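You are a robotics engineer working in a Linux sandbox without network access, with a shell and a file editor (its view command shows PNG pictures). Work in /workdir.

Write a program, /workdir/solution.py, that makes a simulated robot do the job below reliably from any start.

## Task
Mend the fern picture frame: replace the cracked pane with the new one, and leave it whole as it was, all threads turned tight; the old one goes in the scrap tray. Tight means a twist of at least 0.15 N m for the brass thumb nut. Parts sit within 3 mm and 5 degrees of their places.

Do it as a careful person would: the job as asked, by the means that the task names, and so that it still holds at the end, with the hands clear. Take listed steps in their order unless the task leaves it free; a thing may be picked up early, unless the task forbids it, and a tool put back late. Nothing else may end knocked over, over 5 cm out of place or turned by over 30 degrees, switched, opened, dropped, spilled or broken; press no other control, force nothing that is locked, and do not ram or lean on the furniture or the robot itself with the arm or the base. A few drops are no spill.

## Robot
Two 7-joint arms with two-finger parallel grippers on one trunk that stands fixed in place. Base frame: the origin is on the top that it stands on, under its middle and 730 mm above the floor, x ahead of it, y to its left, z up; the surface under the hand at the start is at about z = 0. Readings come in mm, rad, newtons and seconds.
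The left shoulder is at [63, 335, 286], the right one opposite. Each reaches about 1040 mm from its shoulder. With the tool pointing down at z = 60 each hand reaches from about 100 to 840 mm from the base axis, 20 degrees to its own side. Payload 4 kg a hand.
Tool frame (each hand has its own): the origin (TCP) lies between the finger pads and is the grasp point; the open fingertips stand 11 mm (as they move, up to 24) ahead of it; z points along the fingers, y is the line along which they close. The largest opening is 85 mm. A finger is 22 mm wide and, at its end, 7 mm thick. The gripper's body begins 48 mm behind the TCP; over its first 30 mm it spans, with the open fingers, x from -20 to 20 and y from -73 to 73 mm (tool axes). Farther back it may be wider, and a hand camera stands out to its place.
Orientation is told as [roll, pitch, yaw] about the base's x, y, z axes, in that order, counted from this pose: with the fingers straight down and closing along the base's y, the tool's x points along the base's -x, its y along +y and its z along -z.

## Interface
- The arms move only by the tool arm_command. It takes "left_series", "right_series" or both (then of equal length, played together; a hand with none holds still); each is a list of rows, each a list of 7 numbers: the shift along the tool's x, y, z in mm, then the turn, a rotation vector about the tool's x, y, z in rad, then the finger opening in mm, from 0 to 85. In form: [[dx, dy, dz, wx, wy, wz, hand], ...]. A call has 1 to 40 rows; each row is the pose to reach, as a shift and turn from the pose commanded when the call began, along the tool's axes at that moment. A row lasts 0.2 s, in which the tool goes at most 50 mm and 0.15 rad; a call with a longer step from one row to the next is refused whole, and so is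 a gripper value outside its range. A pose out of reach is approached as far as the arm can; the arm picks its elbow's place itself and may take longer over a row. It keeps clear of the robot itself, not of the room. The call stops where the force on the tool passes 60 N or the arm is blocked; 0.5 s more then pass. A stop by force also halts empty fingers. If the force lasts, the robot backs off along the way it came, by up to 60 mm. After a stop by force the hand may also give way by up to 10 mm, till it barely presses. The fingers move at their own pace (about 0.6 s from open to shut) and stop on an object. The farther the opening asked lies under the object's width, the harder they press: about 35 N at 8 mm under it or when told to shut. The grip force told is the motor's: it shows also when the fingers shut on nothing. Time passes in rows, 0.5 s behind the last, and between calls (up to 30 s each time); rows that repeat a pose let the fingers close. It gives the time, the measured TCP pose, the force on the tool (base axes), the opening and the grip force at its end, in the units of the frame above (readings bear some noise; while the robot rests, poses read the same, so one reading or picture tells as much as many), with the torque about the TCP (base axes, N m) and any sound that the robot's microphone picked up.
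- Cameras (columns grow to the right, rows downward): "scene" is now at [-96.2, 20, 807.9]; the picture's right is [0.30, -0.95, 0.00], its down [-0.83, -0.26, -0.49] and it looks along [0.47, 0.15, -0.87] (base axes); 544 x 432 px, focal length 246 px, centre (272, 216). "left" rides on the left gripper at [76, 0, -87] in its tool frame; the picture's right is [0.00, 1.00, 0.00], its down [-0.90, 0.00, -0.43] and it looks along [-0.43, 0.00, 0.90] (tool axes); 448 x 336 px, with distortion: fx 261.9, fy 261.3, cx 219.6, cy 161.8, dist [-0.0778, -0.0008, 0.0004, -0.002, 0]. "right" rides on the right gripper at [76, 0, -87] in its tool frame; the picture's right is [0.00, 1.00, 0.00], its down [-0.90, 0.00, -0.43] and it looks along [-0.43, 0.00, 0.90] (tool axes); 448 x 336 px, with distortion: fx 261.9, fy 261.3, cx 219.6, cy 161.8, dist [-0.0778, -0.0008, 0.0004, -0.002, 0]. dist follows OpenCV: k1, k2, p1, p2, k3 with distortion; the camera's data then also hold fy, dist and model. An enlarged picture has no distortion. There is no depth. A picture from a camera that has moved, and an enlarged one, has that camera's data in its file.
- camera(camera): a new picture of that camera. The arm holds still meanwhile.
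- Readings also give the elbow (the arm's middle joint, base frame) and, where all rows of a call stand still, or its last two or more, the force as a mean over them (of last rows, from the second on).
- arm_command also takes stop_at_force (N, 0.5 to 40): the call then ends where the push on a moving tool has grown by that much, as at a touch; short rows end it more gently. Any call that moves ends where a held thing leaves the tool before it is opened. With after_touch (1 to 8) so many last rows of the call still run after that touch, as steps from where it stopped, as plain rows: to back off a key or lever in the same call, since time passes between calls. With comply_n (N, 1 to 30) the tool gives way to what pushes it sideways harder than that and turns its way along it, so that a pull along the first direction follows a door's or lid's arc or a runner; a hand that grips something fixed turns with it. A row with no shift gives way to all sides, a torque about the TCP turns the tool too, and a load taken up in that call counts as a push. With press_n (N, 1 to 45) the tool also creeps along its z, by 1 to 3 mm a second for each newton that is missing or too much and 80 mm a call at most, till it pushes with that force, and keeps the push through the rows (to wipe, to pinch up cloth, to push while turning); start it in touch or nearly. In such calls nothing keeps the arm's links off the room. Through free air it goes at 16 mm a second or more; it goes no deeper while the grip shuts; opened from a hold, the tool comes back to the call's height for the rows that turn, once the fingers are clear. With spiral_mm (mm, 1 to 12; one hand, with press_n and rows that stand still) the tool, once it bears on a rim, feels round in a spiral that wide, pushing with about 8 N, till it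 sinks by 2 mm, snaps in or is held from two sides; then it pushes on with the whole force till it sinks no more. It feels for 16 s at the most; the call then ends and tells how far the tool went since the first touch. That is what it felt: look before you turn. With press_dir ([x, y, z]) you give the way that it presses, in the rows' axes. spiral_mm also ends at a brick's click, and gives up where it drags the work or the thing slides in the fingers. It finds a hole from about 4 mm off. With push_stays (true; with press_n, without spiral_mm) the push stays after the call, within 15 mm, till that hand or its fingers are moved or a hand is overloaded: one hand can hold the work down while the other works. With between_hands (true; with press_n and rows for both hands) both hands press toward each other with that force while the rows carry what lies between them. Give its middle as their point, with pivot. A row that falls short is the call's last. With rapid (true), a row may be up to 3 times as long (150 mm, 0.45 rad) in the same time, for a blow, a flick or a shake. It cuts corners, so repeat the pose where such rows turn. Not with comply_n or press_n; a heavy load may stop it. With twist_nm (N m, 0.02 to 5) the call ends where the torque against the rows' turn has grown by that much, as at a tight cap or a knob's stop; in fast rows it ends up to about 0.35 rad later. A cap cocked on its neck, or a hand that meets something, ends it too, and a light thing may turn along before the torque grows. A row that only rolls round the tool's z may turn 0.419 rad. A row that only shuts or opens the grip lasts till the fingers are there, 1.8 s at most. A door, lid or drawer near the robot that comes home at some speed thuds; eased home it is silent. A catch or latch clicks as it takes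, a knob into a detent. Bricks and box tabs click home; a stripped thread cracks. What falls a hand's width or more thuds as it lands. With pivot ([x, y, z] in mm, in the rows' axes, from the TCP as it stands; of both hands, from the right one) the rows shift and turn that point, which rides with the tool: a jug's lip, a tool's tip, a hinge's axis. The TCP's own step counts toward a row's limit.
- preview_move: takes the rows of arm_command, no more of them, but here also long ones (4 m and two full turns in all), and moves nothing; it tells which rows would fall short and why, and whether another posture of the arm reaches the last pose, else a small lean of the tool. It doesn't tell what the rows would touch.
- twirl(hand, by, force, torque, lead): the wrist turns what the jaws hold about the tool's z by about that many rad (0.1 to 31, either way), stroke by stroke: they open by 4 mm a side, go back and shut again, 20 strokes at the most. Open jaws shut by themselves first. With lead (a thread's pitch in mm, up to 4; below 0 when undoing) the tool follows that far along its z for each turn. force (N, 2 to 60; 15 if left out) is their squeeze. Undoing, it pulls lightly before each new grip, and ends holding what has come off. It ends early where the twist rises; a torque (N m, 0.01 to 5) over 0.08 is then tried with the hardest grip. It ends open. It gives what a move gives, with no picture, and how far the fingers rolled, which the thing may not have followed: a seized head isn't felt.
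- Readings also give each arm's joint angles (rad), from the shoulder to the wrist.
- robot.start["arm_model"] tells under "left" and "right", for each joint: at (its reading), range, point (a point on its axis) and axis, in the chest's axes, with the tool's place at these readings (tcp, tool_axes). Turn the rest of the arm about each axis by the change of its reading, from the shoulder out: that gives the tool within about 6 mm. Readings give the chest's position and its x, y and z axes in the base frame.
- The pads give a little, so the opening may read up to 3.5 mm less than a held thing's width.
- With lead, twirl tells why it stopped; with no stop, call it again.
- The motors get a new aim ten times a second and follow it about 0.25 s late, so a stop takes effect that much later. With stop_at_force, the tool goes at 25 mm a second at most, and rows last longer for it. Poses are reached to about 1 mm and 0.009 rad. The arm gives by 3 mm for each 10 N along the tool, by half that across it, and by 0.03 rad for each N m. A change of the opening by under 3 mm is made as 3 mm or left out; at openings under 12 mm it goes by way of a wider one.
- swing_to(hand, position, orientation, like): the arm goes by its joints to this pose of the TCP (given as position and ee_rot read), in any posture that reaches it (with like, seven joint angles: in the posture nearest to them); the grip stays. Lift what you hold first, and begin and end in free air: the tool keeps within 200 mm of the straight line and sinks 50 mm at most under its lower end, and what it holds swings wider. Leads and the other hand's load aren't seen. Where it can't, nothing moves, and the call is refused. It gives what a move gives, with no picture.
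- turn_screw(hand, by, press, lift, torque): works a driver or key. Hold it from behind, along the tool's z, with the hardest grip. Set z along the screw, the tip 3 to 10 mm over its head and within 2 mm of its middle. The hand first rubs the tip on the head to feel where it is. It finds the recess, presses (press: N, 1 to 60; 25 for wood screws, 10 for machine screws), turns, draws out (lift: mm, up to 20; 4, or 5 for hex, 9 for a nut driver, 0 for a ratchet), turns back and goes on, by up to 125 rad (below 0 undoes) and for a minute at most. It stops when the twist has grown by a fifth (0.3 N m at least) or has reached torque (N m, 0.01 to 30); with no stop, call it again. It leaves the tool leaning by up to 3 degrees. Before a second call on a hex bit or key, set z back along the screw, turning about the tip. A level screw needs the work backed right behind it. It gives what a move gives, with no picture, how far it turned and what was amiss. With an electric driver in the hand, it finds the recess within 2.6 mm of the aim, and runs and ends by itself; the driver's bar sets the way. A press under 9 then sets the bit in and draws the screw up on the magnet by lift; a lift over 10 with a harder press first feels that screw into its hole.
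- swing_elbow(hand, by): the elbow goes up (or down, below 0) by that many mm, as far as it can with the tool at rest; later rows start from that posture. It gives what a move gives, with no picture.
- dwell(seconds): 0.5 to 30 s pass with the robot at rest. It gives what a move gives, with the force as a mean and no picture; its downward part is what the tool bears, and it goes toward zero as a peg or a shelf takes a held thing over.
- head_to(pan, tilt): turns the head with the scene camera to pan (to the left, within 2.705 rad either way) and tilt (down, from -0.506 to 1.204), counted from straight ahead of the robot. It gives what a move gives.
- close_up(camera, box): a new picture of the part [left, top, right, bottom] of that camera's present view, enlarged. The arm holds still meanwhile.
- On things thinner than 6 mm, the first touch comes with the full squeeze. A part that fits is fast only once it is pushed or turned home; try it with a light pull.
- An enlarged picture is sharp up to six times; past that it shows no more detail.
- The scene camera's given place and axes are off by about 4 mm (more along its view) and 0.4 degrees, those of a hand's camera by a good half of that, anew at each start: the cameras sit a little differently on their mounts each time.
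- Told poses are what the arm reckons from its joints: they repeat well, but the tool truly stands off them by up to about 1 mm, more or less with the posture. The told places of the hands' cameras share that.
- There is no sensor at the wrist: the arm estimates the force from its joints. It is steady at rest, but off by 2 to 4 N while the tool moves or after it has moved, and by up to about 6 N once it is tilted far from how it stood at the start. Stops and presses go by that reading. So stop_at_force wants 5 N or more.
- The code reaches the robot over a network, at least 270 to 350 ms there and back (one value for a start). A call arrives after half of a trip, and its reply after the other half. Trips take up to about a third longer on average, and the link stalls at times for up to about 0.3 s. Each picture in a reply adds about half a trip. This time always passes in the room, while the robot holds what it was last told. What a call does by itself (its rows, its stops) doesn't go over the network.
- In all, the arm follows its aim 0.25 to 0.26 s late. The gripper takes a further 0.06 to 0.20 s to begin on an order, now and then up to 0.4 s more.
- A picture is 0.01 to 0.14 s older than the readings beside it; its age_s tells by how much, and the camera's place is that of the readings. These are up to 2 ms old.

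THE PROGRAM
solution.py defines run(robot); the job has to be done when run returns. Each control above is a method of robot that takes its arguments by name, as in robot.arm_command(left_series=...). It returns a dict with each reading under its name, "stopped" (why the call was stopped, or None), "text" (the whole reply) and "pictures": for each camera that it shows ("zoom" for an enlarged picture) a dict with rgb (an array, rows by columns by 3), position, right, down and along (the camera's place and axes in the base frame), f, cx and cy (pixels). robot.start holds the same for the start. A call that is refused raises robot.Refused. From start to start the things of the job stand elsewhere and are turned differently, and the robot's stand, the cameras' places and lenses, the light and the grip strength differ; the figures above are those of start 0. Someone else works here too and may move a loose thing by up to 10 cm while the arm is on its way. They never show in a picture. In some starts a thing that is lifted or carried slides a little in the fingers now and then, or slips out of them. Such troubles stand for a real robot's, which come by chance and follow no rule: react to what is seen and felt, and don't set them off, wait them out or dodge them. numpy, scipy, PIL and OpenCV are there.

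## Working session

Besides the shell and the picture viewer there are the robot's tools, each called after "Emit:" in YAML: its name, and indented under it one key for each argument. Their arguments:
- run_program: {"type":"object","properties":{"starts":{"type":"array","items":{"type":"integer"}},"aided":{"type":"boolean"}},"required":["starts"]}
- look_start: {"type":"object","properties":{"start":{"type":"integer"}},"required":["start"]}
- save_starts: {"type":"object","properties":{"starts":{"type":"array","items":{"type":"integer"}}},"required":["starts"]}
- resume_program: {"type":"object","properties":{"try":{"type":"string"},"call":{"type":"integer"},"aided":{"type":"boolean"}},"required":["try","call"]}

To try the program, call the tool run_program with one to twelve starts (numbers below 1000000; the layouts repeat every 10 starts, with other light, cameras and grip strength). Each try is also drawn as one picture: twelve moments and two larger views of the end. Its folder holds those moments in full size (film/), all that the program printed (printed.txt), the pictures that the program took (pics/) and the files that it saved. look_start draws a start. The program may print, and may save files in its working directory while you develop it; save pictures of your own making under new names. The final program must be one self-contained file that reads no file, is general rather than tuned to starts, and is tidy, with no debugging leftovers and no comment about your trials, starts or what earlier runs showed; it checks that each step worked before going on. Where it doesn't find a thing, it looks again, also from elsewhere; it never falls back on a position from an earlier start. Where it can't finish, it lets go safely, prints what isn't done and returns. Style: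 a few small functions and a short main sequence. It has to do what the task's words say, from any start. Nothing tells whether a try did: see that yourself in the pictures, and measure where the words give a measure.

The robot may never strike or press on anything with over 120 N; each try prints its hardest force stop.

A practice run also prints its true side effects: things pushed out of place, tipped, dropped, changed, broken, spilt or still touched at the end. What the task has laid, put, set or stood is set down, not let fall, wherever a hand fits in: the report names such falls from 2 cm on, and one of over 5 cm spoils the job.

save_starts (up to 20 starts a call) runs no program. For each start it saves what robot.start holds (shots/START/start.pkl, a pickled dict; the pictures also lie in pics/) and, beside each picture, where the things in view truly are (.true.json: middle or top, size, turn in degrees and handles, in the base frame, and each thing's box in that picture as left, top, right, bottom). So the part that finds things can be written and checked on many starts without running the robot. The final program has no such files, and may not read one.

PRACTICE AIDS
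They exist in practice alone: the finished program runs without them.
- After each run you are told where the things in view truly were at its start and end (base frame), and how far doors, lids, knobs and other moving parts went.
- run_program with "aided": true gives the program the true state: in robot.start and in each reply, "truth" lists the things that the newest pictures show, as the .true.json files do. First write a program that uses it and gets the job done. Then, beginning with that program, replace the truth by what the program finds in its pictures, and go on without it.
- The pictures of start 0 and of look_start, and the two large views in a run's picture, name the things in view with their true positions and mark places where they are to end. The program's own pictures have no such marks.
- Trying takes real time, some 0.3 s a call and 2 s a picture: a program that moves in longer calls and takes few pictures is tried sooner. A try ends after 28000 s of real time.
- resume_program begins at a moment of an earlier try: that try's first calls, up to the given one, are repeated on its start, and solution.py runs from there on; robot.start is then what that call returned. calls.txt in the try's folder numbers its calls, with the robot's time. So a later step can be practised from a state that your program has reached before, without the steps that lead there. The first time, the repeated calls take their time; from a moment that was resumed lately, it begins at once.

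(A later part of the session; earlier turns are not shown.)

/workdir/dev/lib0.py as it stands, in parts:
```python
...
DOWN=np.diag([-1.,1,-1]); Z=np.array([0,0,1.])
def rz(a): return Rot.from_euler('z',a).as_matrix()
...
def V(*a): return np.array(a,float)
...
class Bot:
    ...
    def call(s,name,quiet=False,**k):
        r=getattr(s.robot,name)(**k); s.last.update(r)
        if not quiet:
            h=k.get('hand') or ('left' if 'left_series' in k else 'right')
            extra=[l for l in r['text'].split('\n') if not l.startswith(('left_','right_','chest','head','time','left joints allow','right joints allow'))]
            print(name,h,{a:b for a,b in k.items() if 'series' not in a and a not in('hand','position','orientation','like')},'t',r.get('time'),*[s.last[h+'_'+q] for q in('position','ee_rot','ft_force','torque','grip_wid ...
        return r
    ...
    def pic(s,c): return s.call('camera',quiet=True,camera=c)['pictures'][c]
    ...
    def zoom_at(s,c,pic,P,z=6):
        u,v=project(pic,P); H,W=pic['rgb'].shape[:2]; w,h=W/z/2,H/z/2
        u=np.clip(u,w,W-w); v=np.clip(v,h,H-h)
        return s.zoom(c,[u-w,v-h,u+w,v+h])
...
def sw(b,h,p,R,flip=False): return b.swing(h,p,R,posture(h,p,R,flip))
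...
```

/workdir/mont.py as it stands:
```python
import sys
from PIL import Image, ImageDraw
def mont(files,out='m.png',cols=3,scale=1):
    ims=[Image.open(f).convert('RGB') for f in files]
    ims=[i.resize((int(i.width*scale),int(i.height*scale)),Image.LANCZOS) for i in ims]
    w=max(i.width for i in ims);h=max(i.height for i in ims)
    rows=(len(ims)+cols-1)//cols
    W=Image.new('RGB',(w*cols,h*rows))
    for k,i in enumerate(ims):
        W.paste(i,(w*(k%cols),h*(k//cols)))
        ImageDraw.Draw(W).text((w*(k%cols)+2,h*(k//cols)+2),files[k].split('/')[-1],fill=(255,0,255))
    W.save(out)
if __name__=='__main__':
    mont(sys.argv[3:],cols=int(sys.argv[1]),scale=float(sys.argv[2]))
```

Emit:
run_program:
  starts: [0]
  aided: true

```text
start 0: the program ran to its end; ended at 123 s after 46 calls; force stops 0; side effects: so nut is still touched; picture: runs/006_start0/film.png
truly, at the start (base frame, mm): fern picture middle [329.0, 172.0, 46.0], turned -111.0 degrees; new pane middle [239.0, 457.0, 66.0], turned -104.0 degrees; oak rim middle [329.0, 172.0, 77.0], turned -111.0 degrees; brass thumb nut middle [301.0, 276.0, 90.0], turned -111.0 degrees; brass thumb nut middle [239.0, 112.0, 90.0], turned -111.0 degrees; brass thumb nut middle [419.0, 232.0, 90.0], turned -111.0 degrees; brass thumb nut middle [357.0, 67.0, 90.0], turned -111.0 degrees; cracked pane middle [329.0, 172.0, 69.0], turned -111.0 degrees; scrap top [319.0, -119.0, 4.0], turned -82.0 degrees; easel leaflet middle [637.0, 431.0, 133.0], turned -90.0 degrees; glazing leaflet middle [603.0, -83.0, 133.0], turned -93.0 degrees; scrap tray middle [319.0, -119.0, 15.0], turned -82.0 degrees; felted block middle [239.0, 457.0, 32.0], turned -104.0 degrees
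truly, at the end (base frame, mm): fern picture middle [329.0, 171.0, 46.0], turned -111.0 degrees; new pane middle [239.0, 457.0, 66.0], turned -104.0 degrees; oak rim middle [329.0, 171.0, 77.0], turned -111.0 degrees; brass thumb nut middle [301.0, 276.0, 90.0], turned -111.0 degrees; brass thumb nut middle [238.0, 113.0, 130.0], turned -3.0 degrees; brass thumb nut middle [419.0, 231.0, 90.0], turned -111.0 degrees; brass thumb nut middle [357.0, 67.0, 90.0], turned -111.0 degrees; cracked pane middle [329.0, 171.0, 69.0], turned -111.0 degrees; scrap top [319.0, -119.0, 4.0], turned -82.0 degrees; scrap tray middle [319.0, -119.0, 15.0], turned -82.0 degrees; red team shirt middle [316.0, -389.0, 35.0], its own corners (two of the hem, then the upper outer ends) [[236.0, -383.0, 2.0], [315.0, -363.0, 1.0], [334.0, -487.0, 1.0], [256.0, -316.0, 3.0]], the middle of its top edge [408.0, -441.0, 2.0], 18% lying open; glazing leaflet middle [603.0, -83.0, 133.0], turned -93.0 degrees; felted block middle [239.0, 457.0, 32.0], turned -104.0 degrees
] 22.4 33.2 [1.869, 0.665, 1.447, 2.344, -0.883, 0.92, -0.951] None []
   err [-0.35 -1.72 -0.75]
    [([238.0, 111.0, 93.0], 87.0, 0)]
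arm_command left {} t 71.1 [237.4, 112.2, 111.1] [0.0, -0.004, -2.019] [-1.6, 2.0, 1.3] [0.22, 0.06, -0.12] 22.4 34.5 [1.871, 0.663, 1.456, 2.344, -0.876, 0.927, -0.946] None []
   err [-1.25 -0.22 -0.08]
    [([237.0, 113.0, 94.0], -45.0, 0)]
arm_command left {} t 79.9 [237.8, 111.1, 110.6] [0.0, -0.003, -2.018] [-1.9, 0.0, 1.7] [-0.04, 0.04, 0.0] 22.4 32.7 [1.869, 0.665, 1.45, 2.342, -0.876, 0.927, -0.949] None []
   err [-0.85 -1.32 -1.22]
    [([238.0, 112.0, 94.0], 177.0, 0)]
arm_command left {} t 87.7 [237.8, 110.9, 112.4] [0.002, -0.009, -2.019] [-2.9, -0.1, 1.4] [0.0, 0.27, -0.09] 22.4 33.7 [1.871, 0.658, 1.456, 2.342, -0.874, 0.929, -0.948] None []
   err [-0.85 -1.52 -0.06]
    [([238.0, 112.0, 95.0], 45.0, 0)]
arm_command left {} t 96.0 [237.3, 111.9, 112.4] [0.0, 0.0, -2.019] [-1.4, 0.5, 0.7] [0.06, 0.01, -0.08] 22.4 33.1 [1.874, 0.658, 1.454, 2.34, -0.864, 0.925, -0.96] None []
   err [-1.35 -0.52 -0.69]
    [([237.0, 112.0, 96.0], -92.0, 0)]
arm_command left {} t 97.3 [238.4, 112.0, 113.4] [-0.003, -0.003, -2.019] [-2.3, -1.3, -5.6] [0.14, -0.02, 0.0] 22.4 33.3 [1.871, 0.653, 1.454, 2.337, -0.857, 0.929, -0.962] None []
    [([238.0, 112.0, 97.0], -92.0, 0)]
arm_command left {} t 106.8 [237.8, 110.7, 113.2] [0.005, -0.009, -2.019] [-4.0, -1.0, 0.4] [0.07, 0.18, -0.05] 22.4 34.2 [1.874, 0.648, 1.452, 2.342, -0.867, 0.92, -0.956] None []
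   err [-0.85 -1.72 -0.53]
    [([238.0, 112.0, 96.0], 135.0, 0)]
arm_command left {} t 108.2 [237.8, 111.7, 114.1] [-0.002, -0.009, -2.018] [-1.8, -1.3, -3.4] [-0.1, 0.18, -0.07] 22.4 33.0 [1.871, 0.648, 1.454, 2.339, -0.859, 0.927, -0.962] None []
    [([238.0, 113.0, 97.0], 135.0, 0)]
arm_command left {} t 117.8 [239.1, 111.3, 114.0] [0.002, -0.004, -2.02] [1.0, -1.9, 1.3] [0.04, 0.14, -0.03] 22.4 32.2 [1.871, 0.651, 1.452, 2.337, -0.859, 0.925, -0.963] None []
   err [ 0.45 -1.12 -0.37]
    [([239.0, 111.0, 98.0], -3.0, 1)]
arm_command left {} t 119.2 [238.9, 112.2, 116.5] [-0.002, -0.003, -2.021] [0.7, 0.2, -0.1] [0.11, 0.1, -0.12] 22.4 32.6 [1.874, 0.646, 1.459, 2.332, -0.846, 0.932, -0.97] None []
    [([239.0, 112.0, 100.0], -3.0, 0)]
arm_command left {'stop_at_force': 8} t 121.1 [238.5, 112.9, 146.3] [-0.002, -0.003, -2.021] [0.1, -0.2, -0.2] [0.11, -0.04, -0.07] 22.4 32.8 [1.963, 0.599, 1.573, 2.288, -0.737, 1.0, -1.054] None []
    [([238.0, 113.0, 130.0], -3.0, 0)]
```

```bash
cd /workdir; cut -c1-260 runs/006_start0/printed.txt | sed 's/arm_command left {} //' | head -70
```

```text
swing_to right {} t 8.4 [400.1, -249.9, 330.3] [-0.004, 0.0, -3.14] [0.6, -0.5, -0.6] [0.14, -0.13, -0.06] 85.2 0.1 [0.297, 0.098, 0.08, 1.681, -0.01, 1.363, -0.213] None []
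swing_to left {} t 16.8 [238.7, 112.9, 199.8] [-0.002, 0.0, 2.266] [0.2, -0.7, 0.4] [0.23, 0.03, -0.06] 85.2 0.1 [0.883, 0.084, 0.005, 2.159, 0.002, 0.899, -0.003] None []
t 18.0 [238.2, 112.4, 139.6] [-0.002, 0.0, 2.266] [0.4, -0.7, 0.7] [0.1, 0.01, 0.04] 39.6 0.1 [0.878, 0.211, -0.003, 2.269, 0.003, 0.661, -0.007] None []
   err [-0.45 -0.02 -0.4 ]
t 19.0 [238.2, 112.6, 140.2] [-0.002, 0.002, 2.266] [0.7, -1.0, 0.9] [0.11, 0.05, 0.06] 39.6 0.2 [0.878, 0.209, -0.003, 2.271, 0.003, 0.661, -0.007] None []
   err [-0.45  0.18  0.2 ]
t 20.0 [238.2, 112.6, 140.1] [-0.002, 0.002, 2.266] [0.9, -1.0, 0.8] [0.11, 0.07, 0.05] 39.6 0.1 [0.878, 0.209, -0.003, 2.271, 0.003, 0.661, -0.007] None []
   err [-0.45  0.18  0.1 ]
t 20.9 [238.2, 112.7, 140.1] [-0.002, 0.002, 2.266] [0.8, -1.0, 0.9] [0.1, 0.06, 0.05] 39.6 0.1 [0.878, 0.209, -0.003, 2.271, 0.003, 0.661, -0.007] None []
   err [-0.45  0.28  0.1 ]
dwell right {'seconds': 2} t 23.7 [400.1, -249.8, 330.3] [-0.002, 0.0, -3.14] [0.6, -0.5, -0.5] [0.13, -0.11, -0.06] 85.2 0.0 [0.297, 0.098, 0.08, 1.681, -0.01, 1.363, -0.213] None []
   err [-0.45  0.18  0.1 ]
   err [-0.45 -0.02  0.1 ]
   err [0.55 0.08 0.1 ]
   err [ 0.45 -0.22  0.1 ]
   err [ 0.35 -0.02  0.2 ]
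   err [ 0.25  0.18 -0.1 ]
   err [0.25 0.48 0.  ]
   err [0.25 0.78 0.  ]
   err [0.55 0.08 0.  ]
t 33.6 [238.5, 113.0, 107.8] [-0.002, 0.0, 2.266] [0.4, 0.0, 1.5] [0.11, -0.01, -0.01] 39.6 0.1 [0.874, 0.293, -0.005, 2.318, 0.005, 0.529, -0.009] None []
   err [-0.15  0.58 -0.2 ]
t 35.8 [239.0, 112.6, 107.8] [-0.004, 0.002, 0.262] [-0.6, -0.2, 1.0] [0.12, -0.1, 0.06] 31.6 0.0 [-0.044, 0.805, -1.419, 2.29, 1.009, 0.997, 0.862] None []
   err [ 0.35  0.18 -0.2 ]
t 39.9 [237.7, 112.2, 107.9] [0.0, 0.0, -2.021] [0.6, 3.4, 0.3] [0.12, 0.07, -0.06] 22.8 27.5 [1.864, 0.679, 1.45, 2.346, -0.89, 0.93, -0.932] None []
   err [-0.95 -0.22 -0.74]
    [([237.0, 112.0, 91.0], 119.0, 0)]
t 43.7 [240.0, 111.8, 108.6] [-0.003, 0.0, 0.258] [0.1, -0.1, 0.9] [0.15, -0.03, -0.07] 31.6 0.1 [-0.044, 0.805, -1.421, 2.286, 1.007, 1.002, 0.869] None []
t 47.7 [238.1, 110.5, 108.8] [0.003, -0.007, -2.016] [-2.3, -1.4, 0.2] [-0.02, 0.03, -0.06] 22.0 33.5 [1.864, 0.668, 1.447, 2.346, -0.89, 0.923, -0.937] None []
   err [-0.55 -1.92 -0.47]
    [([238.0, 111.0, 92.0], -8.0, 0)]
t 51.6 [238.6, 112.3, 109.4] [-0.002, 0.002, 0.26] [0.8, 0.0, 0.0] [0.06, 0.14, -0.03] 32.0 0.1 [-0.042, 0.799, -1.421, 2.286, 0.998, 1.002, 0.869] None []
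t 55.5 [237.1, 111.8, 109.8] [0.002, -0.004, -2.018] [-2.2, 0.1, 0.8] [0.05, 0.23, -0.03] 22.4 31.2 [1.869, 0.668, 1.454, 2.346, -0.883, 0.929, -0.939] None []
   err [-1.55 -0.62 -0.11]
    [([237.0, 112.0, 92.0], -138.0, 0)]
t 63.1 [238.3, 110.7, 109.8] [0.006, -0.003, -2.014] [-2.9, 0.1, 1.4] [0.13, 0.16, 0.03] 22.4 33.2 [1.869, 0.665, 1.447, 2.344, -0.883, 0.92, -0.951] None []
   err [-0.35 -1.72 -0.75]
    [([238.0, 111.0, 93.0], 87.0, 0)]
t 71.1 [237.4, 112.2, 111.1] [0.0, -0.004, -2.019] [-1.6, 2.0, 1.3] [0.22, 0.06, -0.12] 22.4 34.5 [1.871, 0.663, 1.456, 2.344, -0.876, 0.927, -0.946] None []
   err [-1.25 -0.22 -0.08]
    [([237.0, 113.0, 94.0], -45.0, 0)]
t 79.9 [237.8, 111.1, 110.6] [0.0, -0.003, -2.018] [-1.9, 0.0, 1.7] [-0.04, 0.04, 0.0] 22.4 32.7 [1.869, 0.665, 1.45, 2.342, -0.876, 0.927, -0.949] None []
   err [-0.85 -1.32 -1.22]
    [([238.0, 112.0, 94.0], 177.0, 0)]
t 87.7 [237.8, 110.9, 112.4] [0.002, -0.009, -2.019] [-2.9, -0.1, 1.4] [0.0, 0.27, -0.09] 22.4 33.7 [1.871, 0.658, 1.456, 2.342, -0.874, 0.929, -0.948] None []
   err [-0.85 -1.52 -0.06]
    [([238.0, 112.0, 95.0], 45.0, 0)]
t 96.0 [237.3, 111.9, 112.4] [0.0, 0.0, -2.019] [-1.4, 0.5, 0.7] [0.06, 0.01, -0.08] 22.4 33.1 [1.874, 0.658, 1.454, 2.34, -0.864, 0.925, -0.96] None []
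   err [-1.35 -0.52 -0.69]
    [([237.0, 112.0, 96.0], -92.0, 0)]
t 97.3 [238.4, 112.0, 113.4] [-0.003, -0.003, -2.019] [-2.3, -1.3, -5.6] [0.14, -0.02, 0.0] 22.4 33.3 [1.871, 0.653, 1.454, 2.337, -0.857, 0.929, -0.962] None []
    [([238.0, 112.0, 97.0], -92.0, 0)]
t 106.8 [237.8, 110.7, 113.2] [0.005, -0.009, -2.019] [-4.0, -1.0, 0.4] [0.07, 0.18, -0.05] 22.4 34.2 [1.874, 0.648, 1.452, 2.342, -0.867, 0.92, -0.956] None []
   err [-0.85 -1.72 -0.53]
    [([238.0, 112.0, 96.0], 135.0, 0)]
t 108.2 [237.8, 111.7, 114.1] [-0.002, -0.009, -2.018] [-1.8, -1.3, -3.4] [-0.1, 0.18, -0.07] 22.4 33.0 [1.871, 0.648, 1.454, 2.339, -0.859, 0.927, -0.962] None []
    [([238.0, 113.0, 97.0], 135.0, 0)]
t 117.8 [239.1, 111.3, 114.0] [0.002, -0.004, -2.02] [1.0, -1.9, 1.3] [0.04, 0.14, -0.03] 22.4 32.2 [1.871, 0.651, 1.452, 2.337, -0.859, 0.925, -0.963] None []
   err [ 0.45 -1.12 -0.37]
    [([239.0, 111.0, 98.0], -3.0, 1)]
t 119.2 [238.9, 112.2, 116.5] [-0.002, -0.003, -2.021] [0.7, 0.2, -0.1] [0.11, 0.1, -0.12] 22.4 32.6 [1.874, 0.646, 1.459, 2.332, -0.846, 0.932, -0.97] None []
    [([239.0, 112.0, 100.0], -3.0, 0)]
arm_command left {'stop_at_force': 8} t 121.1 [238.5, 112.9, 146.3] [-0.002, -0.003, -2.021] [0.1, -0.2, -0.2] [0.11, -0.04, -0.07] 22.4 32.8 [1.963, 0.599, 1.573, 2.288, -0.737, 1.0, -1.054] None []
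    [([238.0, 113.0, 130.0], -3.0, 0)]
```

```bash
cd /workdir; python3 mont.py 3 1 runs/006_start0/pics/*zoom.png runs/005_start0/pics/030_left.png runs/005_start0/pics/031_zoom.png runs/005_start0/pics/039_left.png; cat > dev/e4.py <<'E'
def run(robot):
    b=Bot(robot)
    print(b.call('head_to',pan=.25,tilt=1.15)['pictures'].keys())
    sw(b,'left',V(60,680,400),rz(-np.pi/2)@DOWN)
    sw(b,'right',V(380,-300,400),rz(np.pi)@DOWN)
    p=b.pic('scene')
    T={t['name']:t for t in b.last['truth']}
    for y in (-250,100,450): b.zoom_at('scene',p,V(280,y,0),2.3)
    for n,z in (('fern picture',80),('new pane',66),('scrap tray',20)):
        if n in T: b.zoom_at('scene',p,V(*T[n]['centre'][:2],z),4.5)
    c=V(*T['new pane']['centre'])
    sw(b,'left',V(c[0]+90,c[1],300),rz(np.pi)@DOWN)
    p=b.pic('left'); b.zoom_at('left',p,c,1.6)
    A=rz(np.radians(T['new pane']['yaw']+90))
    b.zoom_at('left',p,c+A@V(63,88,0),6)
E
cat dev/lib0.py dev/e4.py > solution.py
```

```text
(no output)
```

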